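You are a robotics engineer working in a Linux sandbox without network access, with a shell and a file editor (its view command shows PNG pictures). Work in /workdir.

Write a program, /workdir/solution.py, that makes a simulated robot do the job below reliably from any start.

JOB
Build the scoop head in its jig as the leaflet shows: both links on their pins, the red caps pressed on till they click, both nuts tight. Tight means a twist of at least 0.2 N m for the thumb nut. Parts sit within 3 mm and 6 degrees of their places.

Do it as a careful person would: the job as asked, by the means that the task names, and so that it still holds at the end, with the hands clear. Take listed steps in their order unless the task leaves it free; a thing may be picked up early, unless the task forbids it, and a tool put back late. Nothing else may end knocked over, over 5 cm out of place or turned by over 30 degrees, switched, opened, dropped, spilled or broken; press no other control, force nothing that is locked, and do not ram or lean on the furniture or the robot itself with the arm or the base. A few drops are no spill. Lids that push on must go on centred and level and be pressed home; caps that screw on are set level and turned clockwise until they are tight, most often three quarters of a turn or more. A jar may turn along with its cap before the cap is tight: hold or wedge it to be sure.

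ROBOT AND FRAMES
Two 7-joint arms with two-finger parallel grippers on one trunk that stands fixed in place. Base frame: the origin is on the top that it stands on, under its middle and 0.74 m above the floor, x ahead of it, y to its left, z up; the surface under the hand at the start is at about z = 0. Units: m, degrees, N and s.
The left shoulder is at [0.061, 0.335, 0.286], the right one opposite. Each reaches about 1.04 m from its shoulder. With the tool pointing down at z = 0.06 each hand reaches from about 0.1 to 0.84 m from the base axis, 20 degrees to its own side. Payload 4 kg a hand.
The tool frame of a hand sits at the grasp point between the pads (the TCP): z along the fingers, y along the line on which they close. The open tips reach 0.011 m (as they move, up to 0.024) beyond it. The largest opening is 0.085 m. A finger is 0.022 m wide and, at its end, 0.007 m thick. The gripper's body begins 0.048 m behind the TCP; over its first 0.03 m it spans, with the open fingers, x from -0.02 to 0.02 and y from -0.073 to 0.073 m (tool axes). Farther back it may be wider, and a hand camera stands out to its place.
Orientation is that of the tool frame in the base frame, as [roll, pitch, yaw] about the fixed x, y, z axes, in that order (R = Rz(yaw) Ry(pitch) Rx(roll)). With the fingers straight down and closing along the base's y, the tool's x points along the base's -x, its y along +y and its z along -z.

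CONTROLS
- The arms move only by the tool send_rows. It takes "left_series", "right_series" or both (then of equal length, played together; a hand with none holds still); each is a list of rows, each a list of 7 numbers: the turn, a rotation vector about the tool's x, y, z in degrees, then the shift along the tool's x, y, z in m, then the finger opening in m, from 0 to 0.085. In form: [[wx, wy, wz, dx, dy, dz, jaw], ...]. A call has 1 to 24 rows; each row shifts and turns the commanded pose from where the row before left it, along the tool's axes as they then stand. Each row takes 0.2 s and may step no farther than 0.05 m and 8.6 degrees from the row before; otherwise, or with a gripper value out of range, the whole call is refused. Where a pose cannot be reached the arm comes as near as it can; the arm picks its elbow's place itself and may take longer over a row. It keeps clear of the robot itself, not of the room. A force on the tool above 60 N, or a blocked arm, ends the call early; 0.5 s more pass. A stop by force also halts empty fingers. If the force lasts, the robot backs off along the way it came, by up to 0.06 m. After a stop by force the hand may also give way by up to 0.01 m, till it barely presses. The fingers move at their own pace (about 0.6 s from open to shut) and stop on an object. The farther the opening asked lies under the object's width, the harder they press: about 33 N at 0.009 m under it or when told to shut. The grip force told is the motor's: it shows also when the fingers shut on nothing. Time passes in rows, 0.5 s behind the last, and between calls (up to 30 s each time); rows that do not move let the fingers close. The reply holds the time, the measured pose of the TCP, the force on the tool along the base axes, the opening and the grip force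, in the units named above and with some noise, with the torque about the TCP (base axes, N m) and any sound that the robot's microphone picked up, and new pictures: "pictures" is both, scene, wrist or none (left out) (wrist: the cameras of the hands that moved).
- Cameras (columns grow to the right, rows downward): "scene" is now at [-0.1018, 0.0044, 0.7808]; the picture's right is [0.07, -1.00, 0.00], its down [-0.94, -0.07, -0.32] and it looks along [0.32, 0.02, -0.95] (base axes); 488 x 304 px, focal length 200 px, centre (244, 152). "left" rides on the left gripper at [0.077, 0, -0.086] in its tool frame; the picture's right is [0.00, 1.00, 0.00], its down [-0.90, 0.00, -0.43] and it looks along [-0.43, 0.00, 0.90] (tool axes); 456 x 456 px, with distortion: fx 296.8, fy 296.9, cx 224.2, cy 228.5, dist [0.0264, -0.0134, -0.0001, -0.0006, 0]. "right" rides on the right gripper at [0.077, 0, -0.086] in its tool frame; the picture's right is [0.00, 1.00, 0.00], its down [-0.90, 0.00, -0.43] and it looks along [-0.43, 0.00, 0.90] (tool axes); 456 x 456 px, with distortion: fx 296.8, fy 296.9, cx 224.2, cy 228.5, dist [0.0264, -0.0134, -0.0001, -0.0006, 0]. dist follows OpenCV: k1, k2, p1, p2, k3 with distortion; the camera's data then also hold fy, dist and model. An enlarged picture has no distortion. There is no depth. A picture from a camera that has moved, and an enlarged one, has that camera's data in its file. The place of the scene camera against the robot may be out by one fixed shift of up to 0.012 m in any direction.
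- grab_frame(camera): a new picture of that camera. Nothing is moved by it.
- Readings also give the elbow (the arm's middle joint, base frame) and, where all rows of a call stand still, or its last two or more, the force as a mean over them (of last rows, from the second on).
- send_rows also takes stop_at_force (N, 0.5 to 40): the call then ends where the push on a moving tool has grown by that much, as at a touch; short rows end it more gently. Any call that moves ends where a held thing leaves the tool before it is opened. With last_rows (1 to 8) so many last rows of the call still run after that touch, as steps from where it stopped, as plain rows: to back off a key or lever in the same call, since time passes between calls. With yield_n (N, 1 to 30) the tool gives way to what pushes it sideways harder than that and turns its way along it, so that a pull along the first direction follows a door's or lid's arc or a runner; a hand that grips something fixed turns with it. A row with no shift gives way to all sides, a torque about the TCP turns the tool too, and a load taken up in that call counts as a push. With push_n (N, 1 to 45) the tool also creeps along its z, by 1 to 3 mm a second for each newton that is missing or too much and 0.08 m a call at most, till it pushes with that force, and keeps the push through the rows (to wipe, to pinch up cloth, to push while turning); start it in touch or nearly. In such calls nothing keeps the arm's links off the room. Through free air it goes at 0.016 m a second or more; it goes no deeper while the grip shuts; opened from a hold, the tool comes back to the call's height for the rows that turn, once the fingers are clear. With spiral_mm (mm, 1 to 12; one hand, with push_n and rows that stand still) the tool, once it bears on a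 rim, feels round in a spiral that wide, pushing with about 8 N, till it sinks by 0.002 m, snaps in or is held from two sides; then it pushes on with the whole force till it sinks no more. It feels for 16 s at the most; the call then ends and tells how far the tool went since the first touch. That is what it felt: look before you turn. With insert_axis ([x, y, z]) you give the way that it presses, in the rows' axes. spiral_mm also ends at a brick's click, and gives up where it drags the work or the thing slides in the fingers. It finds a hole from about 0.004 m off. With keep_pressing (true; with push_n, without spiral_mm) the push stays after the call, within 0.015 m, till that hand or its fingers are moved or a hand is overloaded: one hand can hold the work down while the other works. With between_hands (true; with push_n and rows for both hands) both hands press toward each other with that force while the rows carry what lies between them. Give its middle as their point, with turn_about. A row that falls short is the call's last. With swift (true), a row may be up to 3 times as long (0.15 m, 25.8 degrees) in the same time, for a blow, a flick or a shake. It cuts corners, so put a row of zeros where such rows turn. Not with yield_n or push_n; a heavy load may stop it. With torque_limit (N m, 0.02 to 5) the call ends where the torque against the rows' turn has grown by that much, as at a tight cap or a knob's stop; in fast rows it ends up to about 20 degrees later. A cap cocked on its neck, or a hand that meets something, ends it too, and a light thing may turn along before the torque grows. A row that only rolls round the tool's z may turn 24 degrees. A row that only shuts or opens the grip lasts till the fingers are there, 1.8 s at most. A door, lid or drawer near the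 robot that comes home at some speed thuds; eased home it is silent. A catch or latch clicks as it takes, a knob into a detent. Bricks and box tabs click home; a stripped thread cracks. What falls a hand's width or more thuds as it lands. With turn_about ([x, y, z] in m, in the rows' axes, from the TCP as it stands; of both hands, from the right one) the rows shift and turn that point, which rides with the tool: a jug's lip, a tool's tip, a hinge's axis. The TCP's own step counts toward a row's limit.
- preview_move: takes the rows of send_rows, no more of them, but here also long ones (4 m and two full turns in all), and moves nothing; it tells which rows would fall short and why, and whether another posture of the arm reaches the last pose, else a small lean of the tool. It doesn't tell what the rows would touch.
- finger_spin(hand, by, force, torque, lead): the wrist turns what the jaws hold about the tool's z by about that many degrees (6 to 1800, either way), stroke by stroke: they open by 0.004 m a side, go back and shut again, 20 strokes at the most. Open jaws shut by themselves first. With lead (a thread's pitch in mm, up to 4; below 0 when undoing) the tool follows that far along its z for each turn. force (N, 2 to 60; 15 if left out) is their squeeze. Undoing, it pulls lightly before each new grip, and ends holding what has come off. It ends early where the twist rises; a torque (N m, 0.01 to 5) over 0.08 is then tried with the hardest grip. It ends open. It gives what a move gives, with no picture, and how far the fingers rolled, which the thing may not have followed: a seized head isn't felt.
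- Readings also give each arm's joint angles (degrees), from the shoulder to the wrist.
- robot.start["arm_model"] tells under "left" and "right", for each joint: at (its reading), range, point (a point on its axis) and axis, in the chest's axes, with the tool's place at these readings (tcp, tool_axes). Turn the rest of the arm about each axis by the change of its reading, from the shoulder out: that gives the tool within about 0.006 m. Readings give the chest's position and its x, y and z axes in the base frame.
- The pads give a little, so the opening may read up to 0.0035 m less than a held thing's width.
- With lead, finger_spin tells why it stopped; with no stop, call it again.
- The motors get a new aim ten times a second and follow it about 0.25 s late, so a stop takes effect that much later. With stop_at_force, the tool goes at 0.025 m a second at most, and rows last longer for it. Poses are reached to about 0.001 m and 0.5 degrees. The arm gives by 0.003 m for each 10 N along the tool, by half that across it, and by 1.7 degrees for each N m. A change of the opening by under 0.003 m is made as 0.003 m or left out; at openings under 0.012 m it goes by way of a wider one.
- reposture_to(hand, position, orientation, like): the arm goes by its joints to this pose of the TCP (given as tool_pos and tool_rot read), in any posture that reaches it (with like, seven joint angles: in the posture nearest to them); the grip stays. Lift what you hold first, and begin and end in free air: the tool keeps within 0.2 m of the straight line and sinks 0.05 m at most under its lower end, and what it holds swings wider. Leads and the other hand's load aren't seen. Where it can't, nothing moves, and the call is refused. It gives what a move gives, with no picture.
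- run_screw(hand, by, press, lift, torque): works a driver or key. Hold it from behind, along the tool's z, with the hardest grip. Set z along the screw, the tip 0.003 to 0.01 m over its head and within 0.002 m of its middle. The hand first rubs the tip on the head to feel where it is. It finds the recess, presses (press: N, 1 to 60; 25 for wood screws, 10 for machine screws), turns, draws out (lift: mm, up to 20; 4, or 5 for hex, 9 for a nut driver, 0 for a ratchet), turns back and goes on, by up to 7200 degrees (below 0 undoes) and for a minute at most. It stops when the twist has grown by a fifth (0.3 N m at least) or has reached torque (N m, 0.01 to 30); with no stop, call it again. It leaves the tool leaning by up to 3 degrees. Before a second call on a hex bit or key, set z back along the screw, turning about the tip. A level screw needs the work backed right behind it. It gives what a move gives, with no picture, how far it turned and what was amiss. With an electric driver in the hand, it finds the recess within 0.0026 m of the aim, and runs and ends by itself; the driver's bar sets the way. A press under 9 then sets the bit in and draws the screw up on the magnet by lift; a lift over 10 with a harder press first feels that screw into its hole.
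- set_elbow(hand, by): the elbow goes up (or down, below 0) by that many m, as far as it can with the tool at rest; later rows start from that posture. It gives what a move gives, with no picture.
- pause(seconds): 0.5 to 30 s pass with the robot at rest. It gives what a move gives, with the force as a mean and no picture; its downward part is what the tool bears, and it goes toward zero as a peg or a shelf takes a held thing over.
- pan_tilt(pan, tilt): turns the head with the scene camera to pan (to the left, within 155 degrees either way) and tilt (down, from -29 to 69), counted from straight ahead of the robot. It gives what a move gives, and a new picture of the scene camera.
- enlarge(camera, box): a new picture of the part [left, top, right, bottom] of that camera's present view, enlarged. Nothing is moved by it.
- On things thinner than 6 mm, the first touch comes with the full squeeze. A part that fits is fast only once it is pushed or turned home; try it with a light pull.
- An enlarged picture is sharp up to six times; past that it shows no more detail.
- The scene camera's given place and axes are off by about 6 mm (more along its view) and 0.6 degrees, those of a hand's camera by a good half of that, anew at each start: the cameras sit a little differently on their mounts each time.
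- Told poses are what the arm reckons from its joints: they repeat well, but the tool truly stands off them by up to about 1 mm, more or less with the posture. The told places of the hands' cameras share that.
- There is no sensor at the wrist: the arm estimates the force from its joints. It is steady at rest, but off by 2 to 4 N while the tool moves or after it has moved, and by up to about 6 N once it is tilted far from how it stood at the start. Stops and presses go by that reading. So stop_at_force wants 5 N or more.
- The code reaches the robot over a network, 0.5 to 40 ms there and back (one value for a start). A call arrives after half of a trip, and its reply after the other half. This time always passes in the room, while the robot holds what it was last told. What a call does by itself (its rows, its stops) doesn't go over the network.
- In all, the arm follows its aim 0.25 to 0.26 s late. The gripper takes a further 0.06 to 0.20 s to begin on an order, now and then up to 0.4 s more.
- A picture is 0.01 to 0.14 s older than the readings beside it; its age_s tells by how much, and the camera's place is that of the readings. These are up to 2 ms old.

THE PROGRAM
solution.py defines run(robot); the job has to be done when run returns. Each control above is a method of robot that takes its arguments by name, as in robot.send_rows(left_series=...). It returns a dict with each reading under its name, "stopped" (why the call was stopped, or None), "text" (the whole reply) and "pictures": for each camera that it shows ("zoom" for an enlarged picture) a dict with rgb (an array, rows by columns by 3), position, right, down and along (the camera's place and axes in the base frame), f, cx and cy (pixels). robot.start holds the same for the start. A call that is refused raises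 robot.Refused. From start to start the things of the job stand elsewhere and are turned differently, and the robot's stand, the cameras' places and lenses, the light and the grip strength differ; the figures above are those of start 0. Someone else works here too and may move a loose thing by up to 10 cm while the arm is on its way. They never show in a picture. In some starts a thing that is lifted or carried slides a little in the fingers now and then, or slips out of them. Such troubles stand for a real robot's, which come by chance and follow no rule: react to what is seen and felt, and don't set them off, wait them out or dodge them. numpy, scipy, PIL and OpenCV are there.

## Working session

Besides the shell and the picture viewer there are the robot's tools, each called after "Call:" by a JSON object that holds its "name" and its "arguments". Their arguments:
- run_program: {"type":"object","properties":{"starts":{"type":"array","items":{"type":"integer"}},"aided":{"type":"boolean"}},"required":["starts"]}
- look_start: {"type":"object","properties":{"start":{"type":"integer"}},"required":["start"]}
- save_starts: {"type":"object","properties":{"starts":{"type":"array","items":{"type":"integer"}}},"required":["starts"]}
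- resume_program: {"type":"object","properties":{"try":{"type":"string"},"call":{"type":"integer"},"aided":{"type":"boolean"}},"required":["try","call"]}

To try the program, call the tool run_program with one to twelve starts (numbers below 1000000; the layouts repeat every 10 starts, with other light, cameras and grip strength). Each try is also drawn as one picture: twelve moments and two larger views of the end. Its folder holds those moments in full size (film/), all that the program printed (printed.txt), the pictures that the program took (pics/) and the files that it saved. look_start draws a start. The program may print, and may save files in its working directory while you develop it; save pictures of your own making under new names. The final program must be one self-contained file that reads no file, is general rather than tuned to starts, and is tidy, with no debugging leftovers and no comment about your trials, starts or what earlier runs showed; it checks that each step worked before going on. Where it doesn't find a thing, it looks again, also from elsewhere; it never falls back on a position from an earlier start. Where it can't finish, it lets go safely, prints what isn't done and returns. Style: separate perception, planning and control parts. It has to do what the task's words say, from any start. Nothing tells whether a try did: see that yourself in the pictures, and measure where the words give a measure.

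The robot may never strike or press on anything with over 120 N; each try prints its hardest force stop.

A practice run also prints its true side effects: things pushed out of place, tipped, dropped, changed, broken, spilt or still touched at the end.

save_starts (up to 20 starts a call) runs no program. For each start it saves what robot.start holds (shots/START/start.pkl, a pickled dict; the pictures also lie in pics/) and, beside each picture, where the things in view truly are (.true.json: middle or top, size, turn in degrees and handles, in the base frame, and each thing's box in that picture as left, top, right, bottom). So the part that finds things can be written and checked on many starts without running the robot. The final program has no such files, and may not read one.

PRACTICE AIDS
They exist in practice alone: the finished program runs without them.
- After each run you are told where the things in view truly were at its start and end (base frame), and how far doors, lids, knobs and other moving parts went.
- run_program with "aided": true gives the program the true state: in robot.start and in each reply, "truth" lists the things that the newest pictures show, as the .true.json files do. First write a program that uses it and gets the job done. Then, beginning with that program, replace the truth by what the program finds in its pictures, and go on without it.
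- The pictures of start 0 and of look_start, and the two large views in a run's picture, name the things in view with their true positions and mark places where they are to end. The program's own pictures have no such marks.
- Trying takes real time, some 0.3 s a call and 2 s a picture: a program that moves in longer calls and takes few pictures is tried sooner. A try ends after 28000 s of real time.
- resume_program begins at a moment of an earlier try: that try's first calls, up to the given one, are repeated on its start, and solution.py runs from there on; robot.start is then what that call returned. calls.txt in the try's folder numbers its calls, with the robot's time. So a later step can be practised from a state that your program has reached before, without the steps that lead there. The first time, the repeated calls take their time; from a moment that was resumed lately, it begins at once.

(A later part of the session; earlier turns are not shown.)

```bash
cd /workdir; cat src/50_planning.py
```

```text
SAFE_LEVEL = 112.0      # above the jig and all loose things
WIDE_MARGIN, NARROW_MARGIN = 16.0, 5.0


class Room:
    """What one arm has to keep clear of, and by what margin."""

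    def __init__(self, arm, scene, other_arm, margin, leave_out=()):
        self.arm, self.table, self.misses, self.margin = arm, scene.table, scene.misses, margin
        self.balls = np.r_[MAST + (0, 0, 0, 0.6 * margin), HEAD, other_arm + (0, 0, 0, margin)]
        self.column = arm.column + (0, 0, 0, 0.7 * margin)
        self.tall = Solids()
        if scene.leaflet:
            behind = carry(inv(scene.table.pose), carry(scene.leaflet.pose, (0, 1000, 0)))
            side = abs(behind[:2]).argmax()
            facing = turn(2, 90 * side + (0 if behind[side] > 0 else 180))
            wall = Solids.prism(rectangle(scene.table.half[side] + 5, 3000, -3000, 3000), -1000, 3000)
            self.tall = scene.leaflet.solids.grown(margin) + wall.moved(scene.table.pose @ facing)
        self.low = solids_of([thing for thing in scene.loose if thing not in leave_out] + scene.assembly())

    def clearance(self, tool, hand, elbow=None):
        """The room to spare from tall things; `hand` is the hand with its load, as balls."""
        hand = carry_balls(tool, hand)
        body = np.r_[hand, self.arm.limb_balls(tool, elbow)[2:]]
        return min(ball_gap(body, self.balls), ball_gap(hand, self.column), lowest(tool, PALM) - self.margin,
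                   float((self.tall.distance(body[:, :3]) - body[:, 3]).min()),
                   float(self.table.inset(tool[:3, 3])) + 130)

    def low_clearance(self, tool, hand):
        """The distance from the jig and the loose things."""
        hand = carry_balls(tool, hand)
        hand = hand[hand[:, 2] - hand[:, 3] < SAFE_LEVEL + 20]
        if not len(hand):
            return 50.0
        return float((self.low.distance(hand[:, :3]) - hand[:, 3]).min())

    def ease(self, tool, hand):
        """Above 0 where the arm can take this pose; the more the better."""
        slack = self.arm.slack(tool)
        return slack if slack < 0 else min(slack, self.clearance(tool, hand))

    def groping_ease(self, tool, hand):
        """The same for a hand that feels its way: at a pinch, its fingertips may brush against things."""
        allowance = (self.margin == NARROW_MARGIN) * (NARROW_MARGIN + 4)
        return self.ease(tool, hand - np.outer(hand[:, 2] > -15, (0, 0, 0, allowance)))


def lowest(tool, balls):
    return float((carry(tool, balls[:, :3])[:, 2] - balls[:, 3]).min())


def lifted(tool, hand, level=SAFE_LEVEL):
    """The pose, raised until the hand and its load are above that level."""
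    return raised(tool, max(0.0, level - lowest(tool, hand)))


def leg_poses(arm, start, end, stride):
    """Poses from one polar place to another, no more than `stride` apart."""
    probe = [arm.from_polar(polar) for polar in np.linspace(start, end, 7)]
    steps = np.array([to_step(inv(a) @ b) for a, b in zip(probe, probe[1:])])
    length = max(np.linalg.norm(steps[:, :3], axis=1).max(), 5.5 * np.linalg.norm(steps[:, 3:], axis=1).max())
    return [arm.from_polar(polar) for polar in np.linspace(start, end, math.ceil(6 * length / stride) + 1)[1:]]


class Router:
    """Finds clear ways through the air from one pose to another. Its stops are polar places."""

    def __init__(self, room, start, goal, hand, inset):
        self.room, self.hand = room, hand
        self.least_inset = min(inset, *room.table.inset([start[:3, 3], goal[:3, 3]]) - 15)
        self.start, self.goal = room.arm.to_polar(start), room.arm.to_polar(goal)
        self.least = min(0.0, room.ease(start, hand) - 1)
        self.least_low = min(10.0, room.low_clearance(start, hand) - 1, room.low_clearance(goal, hand) - 1)
        self.verdicts = {}

    def free(self, pose):
        return (self.room.table.inset(pose[:3, 3]) >= self.least_inset and self.room.ease(pose, self.hand) >= self.least
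                and self.room.low_clearance(pose, self.hand) >= self.least_low)

    def clear(self, here, there):
        key = here.tobytes(), there.tobytes()
        if key not in self.verdicts:
            poses = leg_poses(self.room.arm, here, there, 20)[::-1]
            self.verdicts[key] = all(map(self.free, poses[::4] + poses[2::4] + poses[1::2]))
        return self.verdicts[key]

    def plain_stops(self):
        """The direct way, then ways up, round at some radius, and down."""
        a, b = self.start, self.goal
        yield [a, b]
        for height, radius, turn_first in itertools.product((0, 175, 230, 330), (None, 275, 400, 560), (0, 1)):
            up, over = a.copy(), b.copy()
            up[2] = over[2] = max(height, a[2], b[2])
            attitude = (over if turn_first else up)[3:]
            yield [a, up, np.r_[up[0], radius or up[1], up[2], attitude],
                   np.r_[over[0], radius or over[1], up[2], attitude], over, b]

    def winding_stops(self):
        """Ways by random places, joined up from both ends."""
        random = np.random.default_rng(0)
        ends = np.array([self.start, self.goal])
        trees = [[[end]] for end in ends]
        for _ in range(250):
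            blend = ends[0] + (ends[1] - ends[0]) * np.clip(random.uniform(-0.3, 1.3, 6), 0, 1)
            spot = blend + random.normal(0, 1, 6) * (12, 70, 0, 5, 5, 35) + (0, 0, random.uniform(0, 330), 0, 0, 0)
            if random.random() < 0.4:
                spot[1], spot[3:5] = random.uniform(170, 330), 0
            if abs(spot[5]) > 178 or not self.free(self.room.arm.from_polar(spot)):
                continue
            links = [next((path for path in sorted(tree, key=lambda path: np.linalg.norm(
                (path[-1] - spot) * (6, 1, 1, 5, 5, 2)) + 100 * len(path))[:3] if self.clear(path[-1], spot)), None)
                for tree in trees]
            if all(links):
                yield links[0] + [spot] + links[1][::-1]
                return
            for tree, link in zip(trees, links):
                tree += [link + [spot]] if link else []

    def legs(self, thorough):
        if self.free(self.room.arm.from_polar(self.goal)):
            for stops in itertools.chain(self.plain_stops(), self.winding_stops() if thorough else ()):
                legs = [(here, there) for here, there in zip(stops, stops[1:]) if abs(here - there).max() > 0.01]
                if all(self.clear(*leg) for leg in legs):
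                    return legs
        return None


def find_route(room, start, goal, hand, loaded, thorough=True):
    """A clear way through the air as a list of legs, each a list of poses; or None.

    A load is carried slowly and, if that can be done, well inside the table's edge.
    """
    legs = Router(room, start, goal, hand, 80).legs(False) if loaded else None
    if legs is None:
        legs = Router(room, start, goal, hand, -np.inf).legs(thorough)
    return None if legs is None else [leg_poses(room.arm, *leg, 35 if loaded else 45) for leg in legs]


def way_up(room, start, hand):
    """A pose beside this one and a pose in free air above that, clear of anything overhead; or None."""
    least = min(0.0, room.groping_ease(start, hand) - 1)
    for aside in np.concatenate([[(0, 0)]] + [circle(0, 0, reach, 12) for reach in (15, 30, 50, 80, 120)]):
        out = shift(*aside) @ start
        top = lifted(out, hand)
        slide = [shift(*aside * share) @ start for share in (0.2, 0.4, 0.6, 0.8, 1) if aside.any()]
        climb = [raised(out, by) for by in np.linspace(0, top[2, 3] - out[2, 3], 7)]
        if (room.ease(top, hand) > 0 and all(room.groping_ease(pose, hand) >= least for pose in climb + slide)
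                and all(room.low_clearance(pose, hand) > 2 for pose in slide + climb * bool(slide))):
            return out, top
    return None


# ---- how to hold a part, and where to take it -------------------------------


@dataclass(eq=False)
class Hold:
    """A way to hold a part."""
    pose: np.ndarray    # of the tool, in the part's frame
    width: float
    cost: float
    rest: np.ndarray    # of the part on the table, when it is let go


LEANS = [0] + [sign * lean for lean in (15, 25, 35, 45, 55, 62) for sign in (1, -1)]
HANDOVER_PLAY, STAND_OFF = 16.0, shift(z=-70)


def pinch(point, yaw, lean, rise, width):
    """The tool's pose with a point between the pads, `rise` above their lowest corner."""
    tip = tip_reach(width)
    x, z = 0.0, tip - rise
    if lean:
        # The middle of the level line across the pad.
        s, c = math.sin(math.radians(abs(lean))), math.cos(math.radians(lean))
        along_tip = min(2 * PAD_HALF_WIDTH, rise / s)
        x, z = np.sign(lean) * (PAD_HALF_WIDTH - along_tip / 2), tip - (2 * rise - along_tip * s) / c / 2
    return shift(*point) @ turn(2, yaw) @ turn(1, lean) @ DOWN @ shift(-x, 0, -z)


def holds(shape, grips, leans):
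    """The ways to hold a part that stands upright; the tool leans about its closing axis."""
    spots = [(grip, spot) for grip in grips for spot in grip.spots]
    for (rank, (grip, spot)), lean in itertools.product(enumerate(spots), leans):
        for yaw in grip.yaws if shape.symmetry else [0]:
            pose = pinch((*spot, grip.top - 0.4 * grip.depth), yaw, lean, 0.6 * grip.depth, grip.width)
            if clear_of(shape, pose, [grip.width + (3 if grip is shape.grip else 8)]):
                cost = 4 * rank + abs(lean) / 2 + 8 * (grip is not shape.grip) + 3 * (yaw and shape in JAWS.values())
                yield Hold(pose, grip.width, cost, np.eye(4))


def clamps(shape):
    """Where the fingers can shut on a part however it lies: a point, their closing line and the width."""
    for grip in shape.grips:
        for (x, y), side in itertools.product(grip.spots * (grip.yaws == ACROSS), (1, -1)[:1 + bool(shape.symmetry)]):
            for z in {round(grip.top - 4.5), round(grip.top / 2), round(min(grip.top / 2, 6))}:
                yield (x, y, z), (0, side, 0), grip.width
            for edge in (1, -1) * bool(shape.symmetry):
                yield (x, y + edge * (grip.width / 2 - 5), grip.top / 2), (0, 0, side), grip.top


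def clear_of(shape, pose, openings):
    """Whether the hand, at this pose in a part's frame, can open that far without touching the part."""
    hand = carry_balls(pose, np.concatenate([PALM, *map(finger_balls, openings)]))
    return (shape.solids.distance(hand[:, :3]) - hand[:, 3]).min() > 0


def rest_for(part, pose, width):
    """How to put down a toppled part that is held like that, and the cost of it; or None.

    It is stood up if it can be. Else a round part is laid on its side, and any other stays as it was.
    """
    shape = part.shape
    for tilt in (0,) if shape.symmetry else (0, 90, -90):
        rest = tipped(shape, turn(1, tilt))
        lean, fall = 180 - lean_of(rest @ pose), max(0.0, 0.5 - lowest(rest @ pose, finger_balls(width)))
        if lean < 57 and lowest(rest @ pose, PALM) > 22 and fall < 7:
            return raised(rest, fall), lean ** 2 / 200 + fall + 60 * bool(tilt)
    if shape.symmetry:
        return tipped(shape, shift(*shape.centre - part.centre) @ part.pose), 60
    return None


def righting_holds(part):
    """The ways to take a toppled part."""
    shape = part.shape
    floor = max(0.0, carry(part.pose, shape.corners)[:, 2].min())
    for (point, line, width), lean, depth in itertools.product(clamps(shape), LEANS, (6, 3)):
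        x, y, z = part.pose[:3, :3] @ line
        if abs(z) > 0.6:
            continue
        roll = math.degrees(math.asin(z))
        frame = flat(*carry(part.pose, point), math.degrees(math.atan2(-x, y))) @ turn(0, roll)
        fingers = np.r_[finger_balls(width), finger_balls(width + 12)]
        rise = depth + min(0.0, lowest(frame @ pinch((0, 0, 0), 0, lean, depth, width), fingers) - floor - 1.5)
        pose = inv(part.pose) @ frame @ pinch((0, 0, 0), 0, lean, rise, width)
        if rise > (-1 if shape.symmetry else 1.5) and clear_of(shape, pose, (width + 3, width + HANDOVER_PLAY)):
            if ending := rest_for(part, pose, width):
                cost = (lean ** 2 + 3 * roll ** 2) / 200 + 2 * (6 - rise) + math.dist(point, shape.centre) / 10
                yield Hold(pose, width, cost + ending[1], ending[0])


def same_turns(shape):
    """The turns that leave a part as it was."""
    return [turn(2, yaw) for yaw in range(0, 360, shape.symmetry or 15)]


def landing_ease(room, tool, opening, least_gap):
    """How well the hand can come down the last few centimetres to this pose, or below 0."""
    hand = hand_balls(opening)
    ease = room.groping_ease(tool, hand)
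    if ease < 0:
        return ease
    return min(ease, 15, 5 * (min(room.low_clearance(raised(tool, by), hand) for by in (0, 8, 20, 40)) - least_gap))


@dataclass(eq=False)
class Plan:
    """A part, the arm that takes it and how, and the pose that the part is to be given."""
    part: Thing
    arm: ArmModel
    spin: np.ndarray
    hold: Hold
    opening: float
    merit: float = 0.0
    goal: np.ndarray = None
    direct: bool = True     # whether the goal is the seat, or a better place to take the part from
    onward: Hold = None     # how the other hand takes the part over, if the goal is in the air

    @property
    def grasp(self):
        return self.part.pose @ self.spin @ self.hold.pose

    @property
    def hover(self):
        """The pose above the grasp with the fingertips just clear of the part."""
        top = carry(self.part.pose, self.part.shape.corners)[:, 2].max()
        return lifted(self.grasp, finger_balls(self.opening), top + 10)

    @property
    def delivery(self):
        return self.goal @ self.hold.pose


def merit_of(room, plan):
    """How good a grasp is, or None if the hand gets to it neither from above nor from the side."""
    hand, grasp = hand_balls(plan.opening), plan.grasp
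    misses = sum(much_alike(miss, grasp) for miss in room.misses)
    ease = landing_ease(room, grasp, plan.opening, 1.0)
    if ease <= 0 or misses > 2:
        return None
    overhead = room.ease(lifted(grasp, hand), hand)
    if overhead <= 0 and (room.groping_ease(plan.hover, hand) <= 0 or not way_up(room, plan.hover, hand)):
        return None
    return (min(ease, max(overhead, 0)) + 3 * min(room.ease(grasp, hand), 0) + (plan.opening - plan.hold.width) / 2
            - plan.hold.cost - 12 * misses)


def grasps(room, part, ways):
    """The plans with which this arm can take a part where it lies. Each way is a turn of the part and a hold."""
    for spin, hold in ways:
        for play in (12, 6):
            plan = Plan(part, room.arm, spin, hold, hold.width + play)
            if (merit := merit_of(room, plan)) is not None:
                yield replace(plan, merit=merit)
                break


def varied(plans):
    """The plans by merit, without those whose grasp is much like that of a better one."""
    kept = []
    for plan in sorted(plans, key=lambda plan: -plan.merit):
        if not any(much_alike(plan.grasp, grasp) for grasp in kept):
            kept.append(plan.grasp)
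            yield plan


def all_ways(part):
    """The ways to take a part, however it lies."""
    shape = part.shape
    if not part.toppled:
        return list(itertools.product(same_turns(shape), holds(shape, shape.grips, LEANS)))
    level = turn(2, 0 if shape.symmetry else math.degrees(math.atan2(part.pose[2, 1], part.pose[2, 0])))
    flips = [np.eye(4), shape.half_turns[0]][:1 + shape.reversible]
    spins = [level @ spin @ flip for spin in same_turns(shape)[::2] for flip in flips]
    return [(spin, hold) for spin in spins for hold in righting_holds(Thing(shape, part.pose @ spin))]


def placings(room, shape, place, hold, play, least_gap):
    """The poses in which a held part can be put down there, each with its ease, the best first.

    A round part may be turned in any way.
    """
    hand, found = np.r_[hand_balls(hold.width + play), carry_balls(inv(hold.pose), shape.balls)], []
    for spin in same_turns(shape)[:1 if shape.symmetry else None]:
        pose = place @ spin @ hold.rest
        tool = pose @ hold.pose
        ease = room.ease(lifted(tool, hand), hand)
        if ease > 0 and (ease := min(ease, landing_ease(room, tool, hold.width + play, least_gap))) > 0:
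            found.append((ease + 0.05 * room.arm.slack(tool), pose))
    return sorted(found, key=lambda item: -item[0])


def seatings(room, shape, seat):
    """The upright holds with which this arm can seat a part, each with the part's pose for it."""
    return [(replace(hold, cost=hold.cost - ease), goal) for hold in holds(shape, [shape.grip], [0])
            for ease, goal in placings(room, shape, seat, hold, 1, -0.6)[:1]]


def direct_plans(room, part, ways):
    """The ways for this arm to take a part from above and put it straight in its seat."""
    for hold, goal in [] if part.toppled else ways:
        for plan in grasps(room, part, itertools.product(same_turns(part.shape), [hold])):
            yield replace(plan, goal=goal)


def free_poses(scene, part, near):
    """Poses on the bare table with room all round the part, the nearest to a point first."""
    shape = part.shape
    own = part.solids.distance(scene.cells + (0, 0, part.centre[2])) < 25
    taken = cKDTree(scene.cells[~(scene.bare | own & scene.seen) | (scene.table.inset(scene.cells) < 40), :2])
    things = solids_of([thing for thing in scene.loose if thing is not part] + scene.assembly())
    outline = shape.balls[::3, :3] * (1, 1, 0)
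    spots = scene.cells[taken.query(scene.cells[:, :2])[0] > 38][::3]
    for spot in sorted(spots, key=lambda spot: math.dist(spot[:2], near[:2])):
        for yaw in range(0, shape.symmetry or 1, 30):
            pose = flat(*spot, yaw) @ shift(*-shape.centre[:2])
            points = carry(pose, outline)
            if taken.query(points[:, :2])[0].min() > 28 and things.distance(points + (0, 0, 4)).min() > 30:
                yield pose


def meetings(giver, taker, shape, hold):
    """Upright holds by which the taker can get a part from the giver, each with a pose in the air for that."""
    def sweep(way):
        return np.concatenate([carry_balls(way.pose @ shift(z=-back), hand_balls(way.width + HANDOVER_PLAY))
                               for back in (0, 20, 40)])

    def ease(pose, onward):
        sides = [(room, pose @ way.pose @ off, hand_balls(way.width + HANDOVER_PLAY))
                 for room, way in ((giver, hold), (taker, onward)) for off in (np.eye(4), STAND_OFF)]
        slack = min(room.arm.slack(tool) for room, tool, _ in sides)
        if slack < 10:
            return slack - 10
        limbs = ball_gap(*(room.arm.limb_balls(tool) for room, tool, _ in sides[::2]))
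        return min(slack, limbs - 60, *(room.clearance(tool, hand) for room, tool, hand in sides))

    x, y, _ = taker.arm.shoulder - giver.arm.shoulder
    frames = [flat(ahead, 0, 230, math.degrees(math.atan2(y, x)) + yaw) @ turn(1, pitch) @ turn(0, roll)
              for ahead, yaw, pitch, roll in itertools.product((280, 400, 520), (0, 30, -30), (0, 25, -25), ALL_ROUND)]
    grips = [grip for grip in shape.grips if grip.yaws == ACROSS]
    for onward in sorted(holds(shape, grips, LEANS[:9]), key=lambda onward: onward.cost):
        balls = sweep(onward)
        if ball_gap(sweep(hold), balls) > 8 and (shape.solids.distance(balls[:, :3]) - balls[:, 3]).min() > 2:
            facing = np.eye(4)
            facing[:3, :3] = Rotation.align_vectors([(1, 0, 0)], [(hold.pose - onward.pose)[:3, 2]])[0].as_matrix()
            poses = [frame @ facing @ shift(*-(hold.pose + onward.pose)[:3, 3] / 2) for frame in frames]
            eases = [ease(pose, onward) for pose in poses]
            if max(eases) > 5:
                yield onward, poses[np.argmax(eases)]


def staging_plans(rooms, scene, part, handy):
    """Ways to move a part to a place at which one of the arms can take it by one of its `handy` holds."""
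    shape, ways = part.shape, all_ways(part)
    options = [(room, plan) for room in rooms for plan in itertools.islice(varied(grasps(room, part, ways)), 4)]

    def good_place(pose):
        return any(plan.merit + plan.hold.cost > 18 for room, best in zip(rooms, handy)
                   for plan in grasps(room, Thing(shape, pose), itertools.product(same_turns(shape), best[:2])))

    def goals(room, hold):
        """Where to put the part; if it does not stand there yet, a second move has to be able to stand it up."""
        lying = Thing(shape, tipped(shape, hold.rest))
        second = [way for way in all_ways(lying) if lean_of(way[1].rest) < 1] if lying.toppled else []
        second = sorted(second, key=lambda way: way[1].cost)[:6]
        for place in places:
            for ease, goal in placings(room, shape, place, hold, 8, 4):
                if ease > 5 and (not lying.toppled or any(
                        any(grasps(either, Thing(shape, tipped(shape, goal)), second)) for either in rooms)):
                    yield goal
                    break

    near = (2 * scene.jig.centre + part.centre) / 3
    places = list(itertools.islice(filter(good_place, free_poses(scene, part, near)), 40)) if options else []
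    for room, plan in options:
        if shape.symmetry and lean_of(plan.hold.rest) > 1:
            endings = itertools.islice(meetings(room, rooms[room is rooms[0]], shape, plan.hold), 1)
        else:
            endings = ((None, goal) for goal in itertools.islice(goals(room, plan.hold), 2))
        for onward, goal in endings:
            yield replace(plan, goal=goal, direct=False, onward=onward)


def can_carry(room, plan):
    """Whether the hand gets to the part, up with it and over to the goal."""
    hand = np.r_[hand_balls(plan.hold.width), carry_balls(inv(plan.hold.pose), plan.part.shape.balls)]
    way = way_up(room, plan.hover, hand_balls(plan.opening)) and way_up(room, raised(plan.grasp, 8), hand)
    return way is not None and find_route(room, way[-1], lifted(plan.delivery, hand), hand, False) is not None


# ---- where to look from, and where to wait ----------------------------------

def sight_line(slant):
    """A direction in the tool's frame in which the camera looks past the fingers."""
    return turn(1, -slant)[:3, 2]


def look_pose(mount, target, distance, attitude, slant):
    """The tool's pose from which the camera sees the target, `slant` away from along the tool."""
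    return shift(*target) @ attitude @ shift(*-(mount[:3, 3] + distance * sight_line(slant)))


def attitudes(yaw_step, leans):
    """Attitudes of the tool, each leaning this much toward four sides."""
    for lean, yaw in itertools.product(leans, range(0, 360, yaw_step)):
        for axis, sign in itertools.product((0, 1), (1, -1)) if lean else [(0, 1)]:
            yield turn(2, yaw) @ turn(axis, sign * lean) @ DOWN


def sees(room, tool, mount, points, hand):
    """Which of the points the camera sees from there."""
    camera = tool @ mount
    seen = carry(inv(camera), points)
    inside = (abs(seen[:, :2]).max(1) < 0.68 * seen[:, 2]) & (seen[:, 2] < 480)
    balls = np.r_[room.balls, room.column, carry_balls(tool, hand[hand[:, 2] > -80][::4] + (0, 0, 0, 4))]
    inside[inside] = ~(balls_hide(balls, camera[:3, 3], points[inside]) | room.tall.grown(4 - room.margin).hide(
        camera[:3, 3], points[inside]))
    return inside


def viewpoints(room, mount, hand, points, distance, candidates, slant=15.0):
    """Those of the candidate attitudes, as poses, from which the arm can safely look at the points."""
    for attitude in candidates:
        tool = lifted(look_pose(mount, points.mean(0), distance, attitude, slant), hand)
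        if room.ease(tool, hand) > 3 and sees(room, tool, mount, points, hand).mean() > 0.8:
            yield tool


def look_attitudes(wish, points, screens, earlier):
    """Attitudes to look at some points from: near the wished one, but across the earlier lines of sight."""
    def cost(attitude):
        sight = carry(attitude, sight_line(15))
        spread = math.degrees(math.acos(min(1.0, max([0.7] + [sight @ ray / np.linalg.norm(ray) for ray in earlier]))))
        hidden = screens.hide(points.mean(0) - 225 * sight, points).mean()
        return angle_between(wish, attitude) / (1 + len(earlier)) + 180 - lean_of(attitude) - 4 * spread + 200 * hidden

    return sorted([shift(*-wish[:3, 3]) @ wish, *attitudes(30, (0, 20, 40))], key=cost)


def spread_out(poses, count):
    """Some of the poses, with attitudes as unlike as can be."""
    chosen = poses[:1]
    while len(chosen) < min(count, len(poses)):
        chosen.append(max(poses, key=lambda pose: min(angle_between(pose, other) for other in chosen)
                          - 0.7 * (180 - lean_of(pose))))
    return chosen


def search_view(room, mount, hand, cells):
    """The pose from which this arm sees most of these cells, and which of them it sees."""
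    best = None, np.zeros(len(cells), bool)
    for target in cells[::max(1, len(cells) // 14)]:
        for tool in viewpoints(room, mount, hand, target[None], 330, attitudes(60, (0, 25)), 10):
            seen = sees(room, tool, mount, cells, hand)
            seen[seen] = ~room.low.hide((tool @ mount)[:3, 3], cells[seen])
            if seen.sum() > best[1].sum():
                best = tool, seen
    return best


def waiting_poses(room, tool, hand, sweep, jig):
    """Poses that keep this arm clear of some balls, the best for staying out of the way first."""
    arm, now = room.arm, room.arm.to_polar(tool)
    rated = []
    for bearing, (radius, height), spin in itertools.product(
            range(-160, 161, 20), ((290, 260), (290, 340), (400, 340), (210, 440)), (0, 90, -90)):
        pose = arm.from_polar([bearing, radius, height, 0, 0, spin])
        ease = room.ease(pose, hand)
        if ease > 5 and (gap := ball_gap(arm.body(pose, bulk(hand)), sweep)) > 25:
            rated.append((min(gap, 150) + min(apart(pose, jig), 520) / 3 + 3 * min(ease, 25)
                          - abs(bearing - now[0]) / 3 - abs(spin - now[5]) / 15, bearing, pose))
    rated.sort(key=lambda item: -item[0])
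    return [pose for index, (_, bearing, pose) in enumerate(rated)
            if bearing not in [item[1] for item in rated[:index]]]
```

```bash
cd /workdir; cat src/60_control.py src/40_kinematics.py
```

```text
# =============================================================================
# Control
# =============================================================================

class Trouble(Exception):
    """Something went wrong that another try may put right."""


class GiveUp(Exception):
    """The job cannot be finished."""


def camera_pose(picture):
    pose = shift(*1000 * np.asarray(picture["position"]))
    u, _, vt = np.linalg.svd(np.array([picture["right"], picture["down"], picture["along"]]).T)
    pose[:3, :3] = u @ vt
    return pose


class Hand:
    """One arm with its gripper and its camera."""

    AIM_STEP, AIM_TURN = 1.09, 0.5      # the arm takes its aims in steps of this size

    def __init__(self, rig, name):
        self.rig, self.name = rig, name
        start = rig.robot.start
        foot, shoulder = 1000 * (np.array(start["arm_model"][name]["point"][:2]) + start["chest position"])
        self.model = ArmModel(name, (*foot[:2], shoulder[2]))
        self.read(start)
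        picture = start["pictures"][name]
        self.told_mount = self.mount = inv(self.tool) @ camera_pose(picture)
        self.lens = picture["f"], np.array([picture["cx"], picture["cy"]]), len(picture["rgb"])
        self.table_colour = None
        self.opening = WIDEST_OPENING
        self.held = None        # a Thing with its pose in the tool frame
        self.hold = None        # the way in which it was taken
        self.calibrated = False
        self.waiting = False    # whether it stands out of the other's way

    def read(self, reply):
        value = lambda key: np.array(reply[f"{self.name}_{key}"], float)
        self.tool = shift(*1000 * value("tool_pos"))
        self.tool[:3, :3] = Rotation.from_euler("xyz", value("tool_rot"), degrees=True).as_matrix()
        self.joints, self.elbow = value("joint angles"), 1000 * value("elbow")
        self.force, self.torque, self.width = value("force"), value("torque"), 1000 * float(value("width"))

    @property
    def outline(self):
        """The hand and its load as balls in the tool frame."""
        balls = hand_balls(min(self.width, WIDEST_OPENING))
        return np.r_[balls, carry_balls(self.held.pose, self.held.shape.balls)] if self.held else balls

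    @property
    def envelope(self):
        """The outline, with the fingers also where they are about to go."""
        return self.outline if self.held else np.r_[self.outline, finger_balls(self.opening)]

    @property
    def load(self):
        return Thing(self.held.shape, self.tool @ self.held.pose)

    @property
    def body(self):
        return np.r_[self.model.column, self.model.body(self.tool, self.outline, self.elbow)]

    # ---- moving ----

    def send(self, steps, **options):
        """Plays steps (shift, turn) in the tool's axes. Returns the reply to the last call."""
        rows = [[*map(float, step[3:]), *(float(mm) / 1000 for mm in step[:3]), self.opening / 1000]
                for step in steps]
        for first in range(0, len(rows), 24):
            reply = self.rig.call("send_rows", **{f"{self.name}_series": rows[first:first + 24]}, **options)
            if reply["stopped"]:
                break
        return reply

    def follow(self, poses, **options):
        return self.send([to_step(inv(a) @ b) for a, b in zip([self.tool] + poses, poses)], **options)

    def line(self, goal, stride=25.0, **options):
        step = to_step(inv(self.tool) @ goal)
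        count = math.ceil(max(np.linalg.norm(step[:3]), 5.5 * np.linalg.norm(step[3:]), 0.01) / stride)
        return self.follow([self.tool @ from_step(step * (i + 1) / count) for i in range(count)], **options)

    def via(self, poses, stride):
        """Goes in straight lines through some poses."""
        for pose in poses:
            if abs(self.error_to(pose)).max() > 1.5:
                self.line(pose, stride)

    def error_to(self, goal):
        """The shift and the turn, about the base's axes, that are left to the goal."""
        return np.r_[goal[:3, 3] - self.tool[:3, 3], to_step(goal @ inv(self.tool))[3:]]

    def align(self, goal):
        """Comes as close to a pose nearby as the arm's steps allow."""
        self.line(goal, 10)
        steps = np.repeat([self.AIM_STEP, self.AIM_TURN], 3)
        for _ in range(3):
            error = self.error_to(goal)
            error = np.round(error / steps) * steps * (abs(error) > 0.6 * steps)
            if not error.any():
                break
            self.line(shift(*self.tool[:3, 3] + error[:3]) @ from_step([0, 0, 0, *error[3:]])
                      @ shift(*-self.tool[:3, 3]) @ self.tool)

    def lower(self, by, force, stride=5.0):
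        """Goes straight down until it meets that force. Returns whether it did."""
        return bool(self.line(raised(self.tool, -by), stride, stop_at_force=force)["stopped"])

    def feel(self, way, force):
        """Slides along a short way, given in the base frame, while pushing lightly down."""
        step = np.r_[way @ self.tool[:3, :3] / 2, 0, 0, 0]
        return self.send([step, step], push_n=force)

    def rise(self, level=SAFE_LEVEL, gently=0.0):
        if gently:
            self.line(raised(self.tool, gently), 4)
        goal = lifted(self.tool, self.outline, level)
        if goal[2, 3] > self.tool[2, 3] + 1:
            self.line(goal, 20)

    def set_opening(self, opening):
        self.opening = float(np.clip(opening, 0, WIDEST_OPENING))
        return self.send([np.zeros(6)])

    def take(self, shape, hold, grasp):
        """Shuts the fingers on a part; `grasp` is where the tool would stand for exactly that hold."""
        opening = self.opening
        self.set_opening(0)
        if abs(self.width - hold.width + 1) > 3:
            self.set_opening(opening)
            raise Trouble(f"the fingers did not get the {shape.name}")
        x, _, z = (inv(self.tool) @ grasp)[:3, 3]
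        self.held, self.hold = Thing(shape, shift(x, 0, z) @ inv(hold.pose)), hold

    def release(self, play):
        """Opens the fingers that much wider than the part."""
        self.set_opening(self.hold.width + play)
        self.held = None

    def spin(self, torque):
        """Turns a nut clockwise for a while and lets go. Returns the twist that it met, or 0."""
        reply = self.rig.call("finger_spin", hand=self.name, by=1800, force=15, torque=torque, lead=NUT_PITCH)
        self.held, self.opening = None, self.width
        reason = reply["stopped"] or ""
        slipping = re.search(r"about ([\d.]+) N m", reason)
        return torque if "rose to the torque" in reason else float(slipping[1]) if slipping else 0.0

    def tidy_posture(self, room):
        """Brings the elbow back on top, which the plans count on, if there is room for that."""
        posture = self.model.posture(self.tool)
        if posture is None or (math.dist(self.elbow, self.model.frames(posture)[0]) < 75 and not (
                (abs(self.joints) > 135) & (abs(self.joints) > abs(posture) + 8))[::2].any()):
            return True
        hand = self.outline
        least = min(0.0, room.clearance(self.tool, hand, self.elbow) - 3)
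        for joints in np.linspace(self.joints, posture, 9)[1:-1]:
            elbow, tool = self.model.frames(joints)
            if room.clearance(tool, hand, elbow) < least or room.low_clearance(tool, hand) < 10:
                return False
        try:
            self.rig.call("reposture_to", hand=self.name, position=(self.tool[:3, 3] / 1000).tolist(),
                          orientation=Rotation.from_matrix(self.tool[:3, :3]).as_euler("xyz", degrees=True).tolist(),
                          like=posture.tolist())
        except Trouble:
            return False
        return True

    def fly(self, route, room):
        """Follows a route through the air and checks that it got there."""
        self.waiting = False
        for leg in route:
            for part in np.array_split(np.arange(len(leg)), math.ceil(len(leg) / 14)):
                goal = leg[part[-1]]
                reply = self.follow([leg[i] for i in part])
                self.check_load()
                error = self.error_to(goal)
                if reply["stopped"] or np.linalg.norm(error[:3]) > 8 or np.linalg.norm(error[3:]) > 3:
                    raise Trouble(f"the {self.name} arm fell short on its way")
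                self.tidy_posture(room)

    def check_load(self):
        if self.held and self.width < 1.5:
            self.rig.dropped.append(self.load)
            self.held = None
            raise Trouble(f"the {self.rig.dropped[-1].shape.name} slipped out")
        if self.held and abs(self.width - self.hold.width + 1) > 4:
            self.hold = replace(self.hold, width=self.width + 1)
            raise Trouble(f"the {self.held.shape.name} shifted in the fingers")

    # ---- looking ----

    def picture(self, target=None, half_size=0.0):
        """A view of that much round a target, or of all that the camera sees."""
        focal, centre, size = self.lens
        half, middle = size // 2, np.array([size // 2] * 2)
        if target is not None:
            seen = carry(inv(self.tool @ self.mount), target)
            half = int(np.clip(focal * half_size / seen[2], size / 12, size / 2))
            middle = np.clip(centre + focal * seen[:2] / seen[2], half, size - half).astype(int)
        box = [int(edge) for edge in (*middle - half, *middle + half)]
        picture = self.rig.robot.enlarge(camera=self.name, box=box)["pictures"]["zoom"]
        self.tool[:3, :3] = (camera_pose(picture) @ inv(self.told_mount))[:3, :3]
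        if target is None:
            self.table_colour = table_colour(picture["rgb"])
        opening = self.hold.width + 0.5 if self.held else min(self.width, WIDEST_OPENING)
        own = carry_balls(self.tool, hand_balls(opening) + (0, 0, 0, 1))
        others = np.r_[MAST, self.model.column, self.rig.other(self).body] + (0, 0, 0, 3)
        return View(picture["rgb"], self.tool @ self.mount, picture["f"],
                    (picture["cx"] - 0.5, picture["cy"] - 0.5), self.table_colour, np.r_[own, others])


class Rig:
    """The robot: its two hands and its head camera."""

    def __init__(self, robot):
        self.robot = robot
        self.hands = [Hand(self, "left"), Hand(self, "right")]
        self.sounds = []
        self.dropped = []       # the parts that slipped out, each where that was noticed
        self.head_offset = np.zeros(3)

    def other(self, hand):
        return self.hands[hand is self.hands[0]]

    def call(self, control, **arguments):
        try:
            reply = getattr(self.robot, control)(**arguments)
        except self.robot.Refused as refusal:
            raise Trouble(f"{control} was refused: {refusal}") from refusal
        for hand in self.hands:
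            hand.read(reply)
        self.sounds += [line for line in reply["text"].splitlines() if line.startswith("heard")]
        return reply

    def heard_click(self):
        return any("snap" in sound or "click" in sound for sound in self.sounds)

    def overview(self):
        """The head camera's view, put together from enlarged tiles."""
        height, width = self.robot.start["pictures"]["scene"]["rgb"].shape[:2]
        w, h = width // 4, height // 4
        tiles = [[self.robot.enlarge(camera="scene", box=[w * i, h * j, w * i + w, h * j + h])["pictures"]["zoom"]
                  for i in range(4)] for j in range(4)]
        rgb = np.vstack([np.hstack([tile["rgb"] for tile in row]) for row in tiles])
        first = tiles[0][0]
        balls = np.concatenate([MAST] + [hand.body for hand in self.hands]) + (0, 0, 0, 8)
        return View(rgb, shift(*self.head_offset) @ camera_pose(first), first["f"],
                    (first["cx"] - 0.5, first["cy"] - 0.5), table_colour(rgb), balls)
# =============================================================================
# Planning
# =============================================================================

DOWN = turn(0, 180)     # the tool pointing down, its camera toward +x


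class ArmModel:
    """An arm's joints and outline, good to about a centimetre."""

    def __init__(self, name, shoulder):
        self.name, self.shoulder = name, np.asarray(shoulder, float)
        self.sign = 1 if name == "right" else -1
        foot = self.shoulder * (1, 1, 0)
        self.column = np.r_[beads(foot, foot + (0, 0, 200), 47, 8), beads(foot - (30, 0, 0), foot - (30, 0, -80), 36),
                            [(*self.shoulder, 70)]]

    def frames(self, joints):
        """The elbow's place and the tool's pose."""
        q, s = joints, self.sign
        elbow = shift(*self.shoulder) @ turn(2, s * q[0]) @ turn(1, q[1]) @ shift(z=UPPER_ARM)
        wrist = elbow @ turn(2, -s * q[2]) @ turn(1, q[3]) @ shift(z=FOREARM)
        tool = wrist @ turn(2, -s * q[4]) @ turn(1, q[5]) @ turn(2, 180 - s * q[6]) @ shift(z=WRIST_TO_TCP)
        return elbow[:3, 3], tool

    def posture(self, tool):
        """The joint angles, with the elbow on top, that give this pose; None beyond the arm's length."""
        x, y, z = tool[:3, 3] - WRIST_TO_TCP * tool[:3, 2] - self.shoulder
        span = math.sqrt(x * x + y * y + z * z)
        if not 130 < span < UPPER_ARM + FOREARM:
            return None
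        azimuth = math.degrees(math.atan2(y, x))
        lift = math.acos((UPPER_ARM ** 2 + span ** 2 - FOREARM ** 2) / (2 * UPPER_ARM * span))
        upper = math.degrees(math.atan2(math.hypot(x, y), z) - lift)
        bend = math.degrees(math.acos((span ** 2 - UPPER_ARM ** 2 - FOREARM ** 2) / (2 * UPPER_ARM * FOREARM)))
        w = turn(1, -upper - bend) @ turn(2, -azimuth) @ tool @ turn(2, 180)
        wrist = np.degrees([math.atan2(w[1, 2], w[0, 2]), math.acos(np.clip(w[2, 2], -1, 1)),
                            math.atan2(w[2, 1], -w[2, 0])])
        s = self.sign
        return np.array([s * azimuth, upper, 0.0, bend, -s * wrist[0], wrist[1], -s * wrist[2]])

    def slack(self, tool):
        """By how many degrees the joint nearest its end could still turn."""
        q = self.posture(tool)
        if q is None:
            return -180.0
        return float(min(170 - abs(q[0]), q[1] + 25, q[3] - 14, 145 - q[3] + 3, 170 - abs(q[4]),
                         q[5] - 8, 117 - q[5], 178 - abs(q[6])))

    def limb_balls(self, tool, elbow=None):
        """The upper arm and the forearm."""
        if elbow is None:
            elbow = self.frames(self.posture(tool))[0]
        wrist = tool[:3, 3] - WRIST_TO_TCP * tool[:3, 2]
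        return np.r_[beads(self.shoulder, elbow, 56, 9)[1:], [(*elbow, 68)], beads(elbow, wrist, 52, 7)]

    def body(self, tool, hand, elbow=None):
        """The limbs and the hand, given as balls in the tool frame."""
        return np.r_[self.limb_balls(tool, elbow), carry_balls(tool, hand)]

    def to_polar(self, tool):
        """The wrist's bearing and radius, the TCP's height, the tool's lean (two values) and spin."""
        x, y, _ = tool[:3, 3] - WRIST_TO_TCP * tool[:3, 2] - self.shoulder
        bearing = math.degrees(math.atan2(y, x))
        local = turn(2, -bearing) @ tool @ DOWN
        axis = np.array([-local[1, 2], local[0, 2]])
        lean = axis / max(np.hypot(*axis), 1e-9) * lean_of(local)
        spin = yaw_of(from_step([0, 0, 0, *-lean, 0]) @ local)
        return np.array([bearing, math.hypot(x, y), tool[2, 3], *lean, spin])

    def from_polar(self, polar):
        bearing, radius, height, *lean, spin = polar
        tool = (shift(*self.shoulder) @ turn(2, bearing) @ shift(radius) @ from_step([0, 0, 0, *lean, 0])
                @ turn(2, spin) @ DOWN @ shift(z=WRIST_TO_TCP))
        tool[2, 3] = height
        return tool


def hand_balls(opening):
    return np.r_[finger_balls(opening), PALM]


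def bulk(hand):
    """A coarser and wider outline of a hand."""
    return np.r_[hand[::7], PALM] + (0, 0, 0, 8)
```

```bash
cd /workdir; sed -n 1,300p src/70_job.py
```

```text
# =============================================================================
# The job
# =============================================================================

@dataclass
class Step:
    """One part of the leaflet's order. Poses and heights are in the jig's frame."""
    name: str
    shape: Shape
    seat: object                # gives the part's pose from the parts fitted so far
    entry: float                # the top of what it goes over
    finish: object              # what brings it home and lets go, once it is over its pins
    short: tuple = (0, 0, 0)    # where it is lowered to, counted from its seat
    rests: bool = True          # whether it bears on something there


TIGHT, TIGHTENING = 0.3, 0.4    # N m, with a margin for the wrist's reckoning
FEELING_PATH = np.r_[[(0, 1.3), (0, 0), (0, -1.4), (1.3, 0), (-1.3, 0)], circle(0, 0, 2.5, 6)[:, ::-1],
                     circle(0, 0, 3.6, 8)[:, ::-1]]


def jaw_pin(fitted, side):
    return carry(fitted[JAWS[side].name].pose, (JAW_PIN[0], side * JAW_PIN[1], 0))[:2]


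def link_seat(fitted, side):
    """Between the slider's pin and the jaw's, true to the jaw's, which it meets first."""
    front, back = jaw_pin(fitted, side), carry(fitted["slider"].pose, (0, side * SLIDER_PIN_Y, 0))[:2]
    along = (front - back) / math.dist(front, back)
    return flat(*front - along * LINK_SPAN / 2, LINK_LEVEL, math.degrees(math.atan2(along[1], along[0])))


def leaflet_steps():
    sides, studs = {"left": 1, "right": -1}.items(), dict(zip(("front", "back"), STUD_XS)).items()
    pin_top = PLATE_TOP + JAW_PIN_TOP
    return [
        Step("left jaw", JAWS[1], lambda _: flat(0, PIVOT_Y, PLATE_TOP, 0.6), PIVOT_TOP, Job.let_go),
        Step("right jaw", JAWS[-1], lambda _: flat(0, -PIVOT_Y, PLATE_TOP, -0.6), PIVOT_TOP, Job.press_down,
             (0, 0, 7.5), rests=False),
        *(Step(f"{name} bush", BUSH, lambda _, x=x: shift(x, 0, BLOCK_TOP), STUD_TOP, Job.let_go)
          for name, x in studs),
        Step("slider", SLIDER, lambda _: shift(SLIDER_X, 0, BLOCK_TOP), STUD_TOP, Job.push_forward, (-4, 0, 0)),
        *(Step(f"{name} link", LINK, lambda fitted, s=side: link_seat(fitted, s), pin_top, Job.let_go)
          for name, side in sides),
        *(Step(f"{name} cap", CAP, lambda fitted, s=side: shift(*jaw_pin(fitted, s), CAP_LEVEL), pin_top,
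               Job.snap_on, (0, 0, 1)) for name, side in sides),
        Step("cover", COVER, lambda _: shift(z=COVER_LEVEL), STUD_TOP, Job.let_go),
        *(Step(f"{name} nut", NUT, lambda _, x=x: shift(x, 0, NUT_LEVEL), STUD_TOP, Job.screw_down, (0, 0, 5.2))
          for name, x in studs)]


class Worker:
    """Moves the hands about the table, looks for things and carries them."""

    def __init__(self, robot):
        self.rig = Rig(robot)
        view = self.rig.overview()
        self.scene = Scene(view)
        self.scene.update(view)
        self.margin = WIDE_MARGIN

    # ---- getting about ----

    def room(self, hand, leave_out=(), as_if_alone=False):
        other = self.rig.other(hand)
        return Room(hand.model, self.scene, other.model.column if as_if_alone else other.body, self.margin, leave_out)

    def route(self, hand, goal, as_if_alone=False, thorough=True):
        room = self.room(hand, as_if_alone=as_if_alone)
        return find_route(room, hand.tool, goal, hand.envelope, bool(hand.held), thorough)

    def go_over(self, hand, pose, also=np.empty((0, 4))):
        """Takes a hand through the air to a pose, or as near above it as is safe.

        The other arm makes way if it has to, also for the way down and for a line of sight, given as balls.
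        """
        other, goal = self.rig.other(hand), lifted(pose, hand.envelope)
        if hand.model.posture(pose) is None or hand.model.posture(goal) is None:
            raise Trouble(f"the {hand.name} arm does not reach that far")
        outline = bulk(hand.envelope)
        needed = np.r_[hand.model.body(pose, outline), hand.model.body(goal, outline), also]
        in_the_way = ball_gap(needed, other.body[len(other.model.column):]) < 10
        hand.tidy_posture(self.room(hand))
        route = None if in_the_way else self.route(hand, goal, thorough=False)
        if route is None and (route := self.route(hand, goal, as_if_alone=True)) is not None:
            sweep = np.concatenate([needed] + [hand.model.body(stop, outline) for leg in route for stop in leg[::-2]])
            if not self.make_way(other, sweep):
                route = self.route(hand, goal) if not in_the_way or self.make_way(other, needed) else None
        if route is None:
            raise Trouble(f"no way was found for the {hand.name} arm")
        hand.fly(route, self.room(hand))

    def make_way(self, hand, sweep):
        """Takes an arm out of the way of some balls. Returns whether it could."""
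        hand.tidy_posture(self.room(hand))
        poses = waiting_poses(self.room(hand), hand.tool, hand.envelope, sweep,
                              (self.scene.jig or self.scene.table).pose)
        for thorough, pose in itertools.product((False, True), poses[:5]):
            route = self.route(hand, pose, thorough=thorough)
            if route is not None:
                hand.fly(route, self.room(hand))
                hand.waiting = True
                return True
        return False

    # ---- looking ----

    def look(self, hand, thing, attitude, distance=225.0, screens=Solids(), earlier=()):
        """A wide view of a thing from about that attitude, past some screens and unlike the earlier views."""
        points = carry(thing.pose, thing.shape.marks[::5])
        candidates = look_attitudes(attitude, points, screens, [thing.centre - view.eye for view in earlier])
        for as_if_alone, choice in ((False, candidates[:10]), (True, candidates), (False, candidates[10:])):
            room = self.room(hand, as_if_alone=as_if_alone)
            for pose in itertools.islice(viewpoints(room, hand.mount, hand.outline, points, distance, choice), 3):
                with suppress(Trouble):
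                    self.go_over(hand, pose, beads((pose @ hand.mount)[:3, 3], thing.centre, 20))
                    return hand.picture()
        raise Trouble(f"the {hand.name} hand found no place from which to see the {thing.shape.name}")

    def calibrate(self, hand):
        """Learns how the hand's camera sits, from several views of the jig."""
        if hand.calibrated:
            return
        scene, sightings = self.scene, []
        points = carry(scene.jig.pose, at_height(rectangle(-130, 70, -40, 40), 20))
        poses = list(viewpoints(self.room(hand, as_if_alone=True), hand.mount, hand_balls(WIDEST_OPENING), points, 270,
                                attitudes(30, (0, 20, 35)), 10))
        hand.opening = WIDEST_OPENING
        for pose in sorted(spread_out(poses, 4), key=lambda pose: hand.model.to_polar(pose)[5]):
            with suppress(Trouble):
                self.go_over(hand, pose, beads((pose @ hand.mount)[:3, 3], scene.jig.centre, 40))
                fit = scene.sight_jig(hand.picture(), [fit.pose for _, fit in sightings[-1:]])
                if fit.support > 0.6:
                    sightings.append((hand.tool.copy(), fit))
        result = calibrate(hand.mount, sightings) if len(sightings) > 1 else None
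        if result is None:
            scene.jig = scene.jig if sightings else None
            raise Trouble(f"the {hand.name} camera did not find the jig")
        before = scene.jig.centre
        hand.mount, scene.jig.pose = result
        hand.calibrated = True
        if not self.rig.head_offset.any():
            self.rig.head_offset = (scene.jig.centre - before) * (1, 1, 0)
            scene.correct(self.rig.head_offset)

    def examine(self, hand, part):
        """Finds out from three sides whether this is a part, and how it lies. Returns the views."""
        scene, views, guess = self.scene, [], part.pose
        for _ in range(5):
            scene.update(self.look(hand, part, hand.tool, screens=solids_of(scene.assembly()), earlier=views))
            views = views[-2:] + [hand.picture(part.centre, part.shape.radius + 25)]
            support = scene.measure_fallen(views, part, guess)
            if support < 0.45:
                break
            if len(views) == 3 and support > 0.7:
                scene.confirm(part)
                return views
        scene.dismiss(part)
        raise Trouble(f"the {part.shape.name} is not where it seemed to be")

    def survey(self, view, shape):
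        """Takes in a view. If a part of this kind is astray, examines whatever may be it."""
        scene = self.scene
        scene.update(view)
        if shape not in scene.astray:
            return
        for part in [part for part in scene.of_kind(shape) if not part.sure] + scene.suspects(view, shape):
            for hand in sorted(self.rig.hands, key=lambda hand: math.dist(hand.model.shoulder, part.centre)):
                if not scene.knows(shape) and not scene.settled(part):
                    with suppress(Trouble):
                        self.calibrate(hand)
                        self.examine(hand, part)
            if not part.sure and not scene.knows(shape) and not scene.settled(part):
                scene.dismiss(part)

    def look_over(self, shape):
        """Looks at the parts of the table that do not count as seen, until this kind is found."""
        scene = self.scene
        bare_ground = scene.backdrop() + scene.assembly()[:shape not in scene.astray]
        scene.seen |= solids_of(bare_ground).distance(scene.cells + (0, 0, 5)) < 10
        while not scene.knows(shape) and not scene.seen.all():
            cells = np.flatnonzero(~scene.seen)
            spots = scene.spots()[cells]
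            options = [(hand, *search_view(self.room(hand, as_if_alone=True), hand.mount, hand.outline, spots))
                       for hand in self.rig.hands]
            hand, pose, seen = max(options, key=lambda option: option[2].sum())
            if seen.sum() < 3:
                break
            scene.seen[cells[seen]] = True
            with suppress(Trouble):
                self.go_over(hand, pose, beads((pose @ hand.mount)[:3, 3], spots[seen].mean(0), 50))
                self.survey(hand.picture(), shape)

    def search(self, shape):
        """Finds things of this kind: where none has looked yet, where the table is not bare, and at last anywhere."""
        scene = self.scene
        while self.rig.dropped:
            scene.lose(self.rig.dropped.pop())
        for attempt in range(4):
            if scene.knows(shape):
                break
            if attempt > 1:
                scene.decoys.clear()
                scene.astray |= {shape} - {JIG}
            if attempt or shape in scene.astray:
                self.survey(self.rig.overview(), shape)
            if attempt:
                scene.seen &= scene.bare & (attempt < 3)
            self.look_over(shape)
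        if not (scene.jig if shape is JIG else scene.of_kind(shape)):
            raise GiveUp(f"the {shape.name} is nowhere to be seen")

    def look_at_part(self, hand, plan):
        """Finds the plan's part again from close by. Returns it, and the views that show how it lies."""
        scene, part = self.scene, plan.part
        for _ in range(3):
            scene.update(self.look(hand, part, plan.grasp))
            before, part = part, scene.nearest(part.shape, part.centre, 150) or part
            if math.dist(part.centre, before.centre) < 50:
                break
        if part.sure or part.shape not in scene.astray:
            views = [hand.picture(part.centre, part.shape.radius + 14)]
            if scene.measure_loose(views, part, 0.85 if part.sure else 0.8):
                return part, views
        return part, self.examine(hand, part)

    def look_at_load(self, hand):
        """Measures how the part lies in the fingers. Returns the view, and whether it showed the part."""
        held = hand.held
        view = hand.picture(hand.load.centre, held.shape.radius + 14)
        fit = fit_held(view, held, hand.tool)
        shown = fit.support > 0.66
        if shown:
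            held.pose = inv(hand.tool) @ fit.pose
        return view, shown

    # ---- choosing ----

    def plans(self, parts, seat, favourite):
        """Hands with plans to get one of these parts to the seat, then to better places; the best first."""
        hands, shape = self.rig.hands, parts[0].shape
        hand_of = {hand.model: hand for hand in hands}

        def effort(plan):
            hand = hand_of[plan.arm]
            spins = [hand.model.to_polar(pose)[5] for pose in (hand.tool, plan.grasp, plan.delivery)]
            return (abs(np.diff(spins)).sum() / 20 + apart(plan.grasp, shift(*hand.model.shoulder)) / 60
                    + 8 * hand.waiting + 8 * (not hand.calibrated) - 30 * (hand is favourite) - plan.merit)

        rooms = {part: [self.room(hand, [part], True) for hand in hands] for part in parts}
        if seat is None:
            handy = [list(holds(shape, [shape.grip], [0]))] * len(hands)
        else:
            ways = [seatings(self.room(hand, parts, True), shape, self.scene.jig.pose @ seat) for hand in hands]
            handy = [sorted((hold for hold, _ in way), key=lambda hold: hold.cost) for way in ways]
            direct = [plan for part in parts for room, way in zip(rooms[part], ways)
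                      for plan in direct_plans(room, part, way)]
            for plan in sorted(direct, key=effort)[:4]:
                yield hand_of[plan.arm], plan
        for part in sorted(parts, key=lambda part: part.toppled):
            for plan in sorted(staging_plans(rooms[part], self.scene, part, handy), key=effort):
                yield hand_of[plan.arm], plan

    def choose(self, groups, seat, favourite=None):
        """The best plan that can be carried out for the first group of parts that has one.

        The margins are narrowed only if there is none. Parts that cannot be taken at all are sought afresh.
        """
        for parts, self.margin in itertools.product(filter(None, groups), (WIDE_MARGIN, NARROW_MARGIN)):
            for hand, plan in itertools.islice(self.plans(parts, seat, favourite), 16):
                if can_carry(self.room(hand, [plan.part], True), plan):
                    return hand, plan
        for part in itertools.chain(*groups):
            if part.sure:
                self.scene.dismiss(part)
            self.scene.astray.add(part.shape)
        raise Trouble(f"no way was found to take the {part.shape.name}")

    # ---- handling ----

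    def close_on(self, hand, plan, views):
        """From just above the part, looks at it once more, goes down and grips it."""
        scene, part, planned = self.scene, plan.part, plan.grasp
        view, least = hand.picture(part.centre, part.shape.radius + 12), 0.5 if part.sure else 0.6
        if not (scene.measure_loose([view], part, least) and scene.measure_loose([view] + views, part, least)
                and much_alike(plan.grasp, planned)):
            raise Trouble(f"the {part.shape.name} does not lie as it did")
        hand.align(plan.hover)
        if hand.lower(hand.tool[2, 3] - plan.grasp[2, 3], 8):
            raise Trouble(f"the fingers met something at the {part.shape.name}")
        hand.take(part.shape, plan.hold, plan.grasp)
        scene.loose.remove(part)

    def pick(self, hand, plan, views):
        grasp, hover, hand.opening = plan.grasp, plan.hover, plan.opening
        way_in = way_up(self.room(hand, [plan.part], True), hover, hand_balls(plan.opening))
        beside = way_in[0] if way_in else hover
        self.scene.misses.append(grasp)
        self.go_over(hand, beside, hand.model.body(grasp, bulk(hand.envelope)))
        hand.via([beside, hover], 20)
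```

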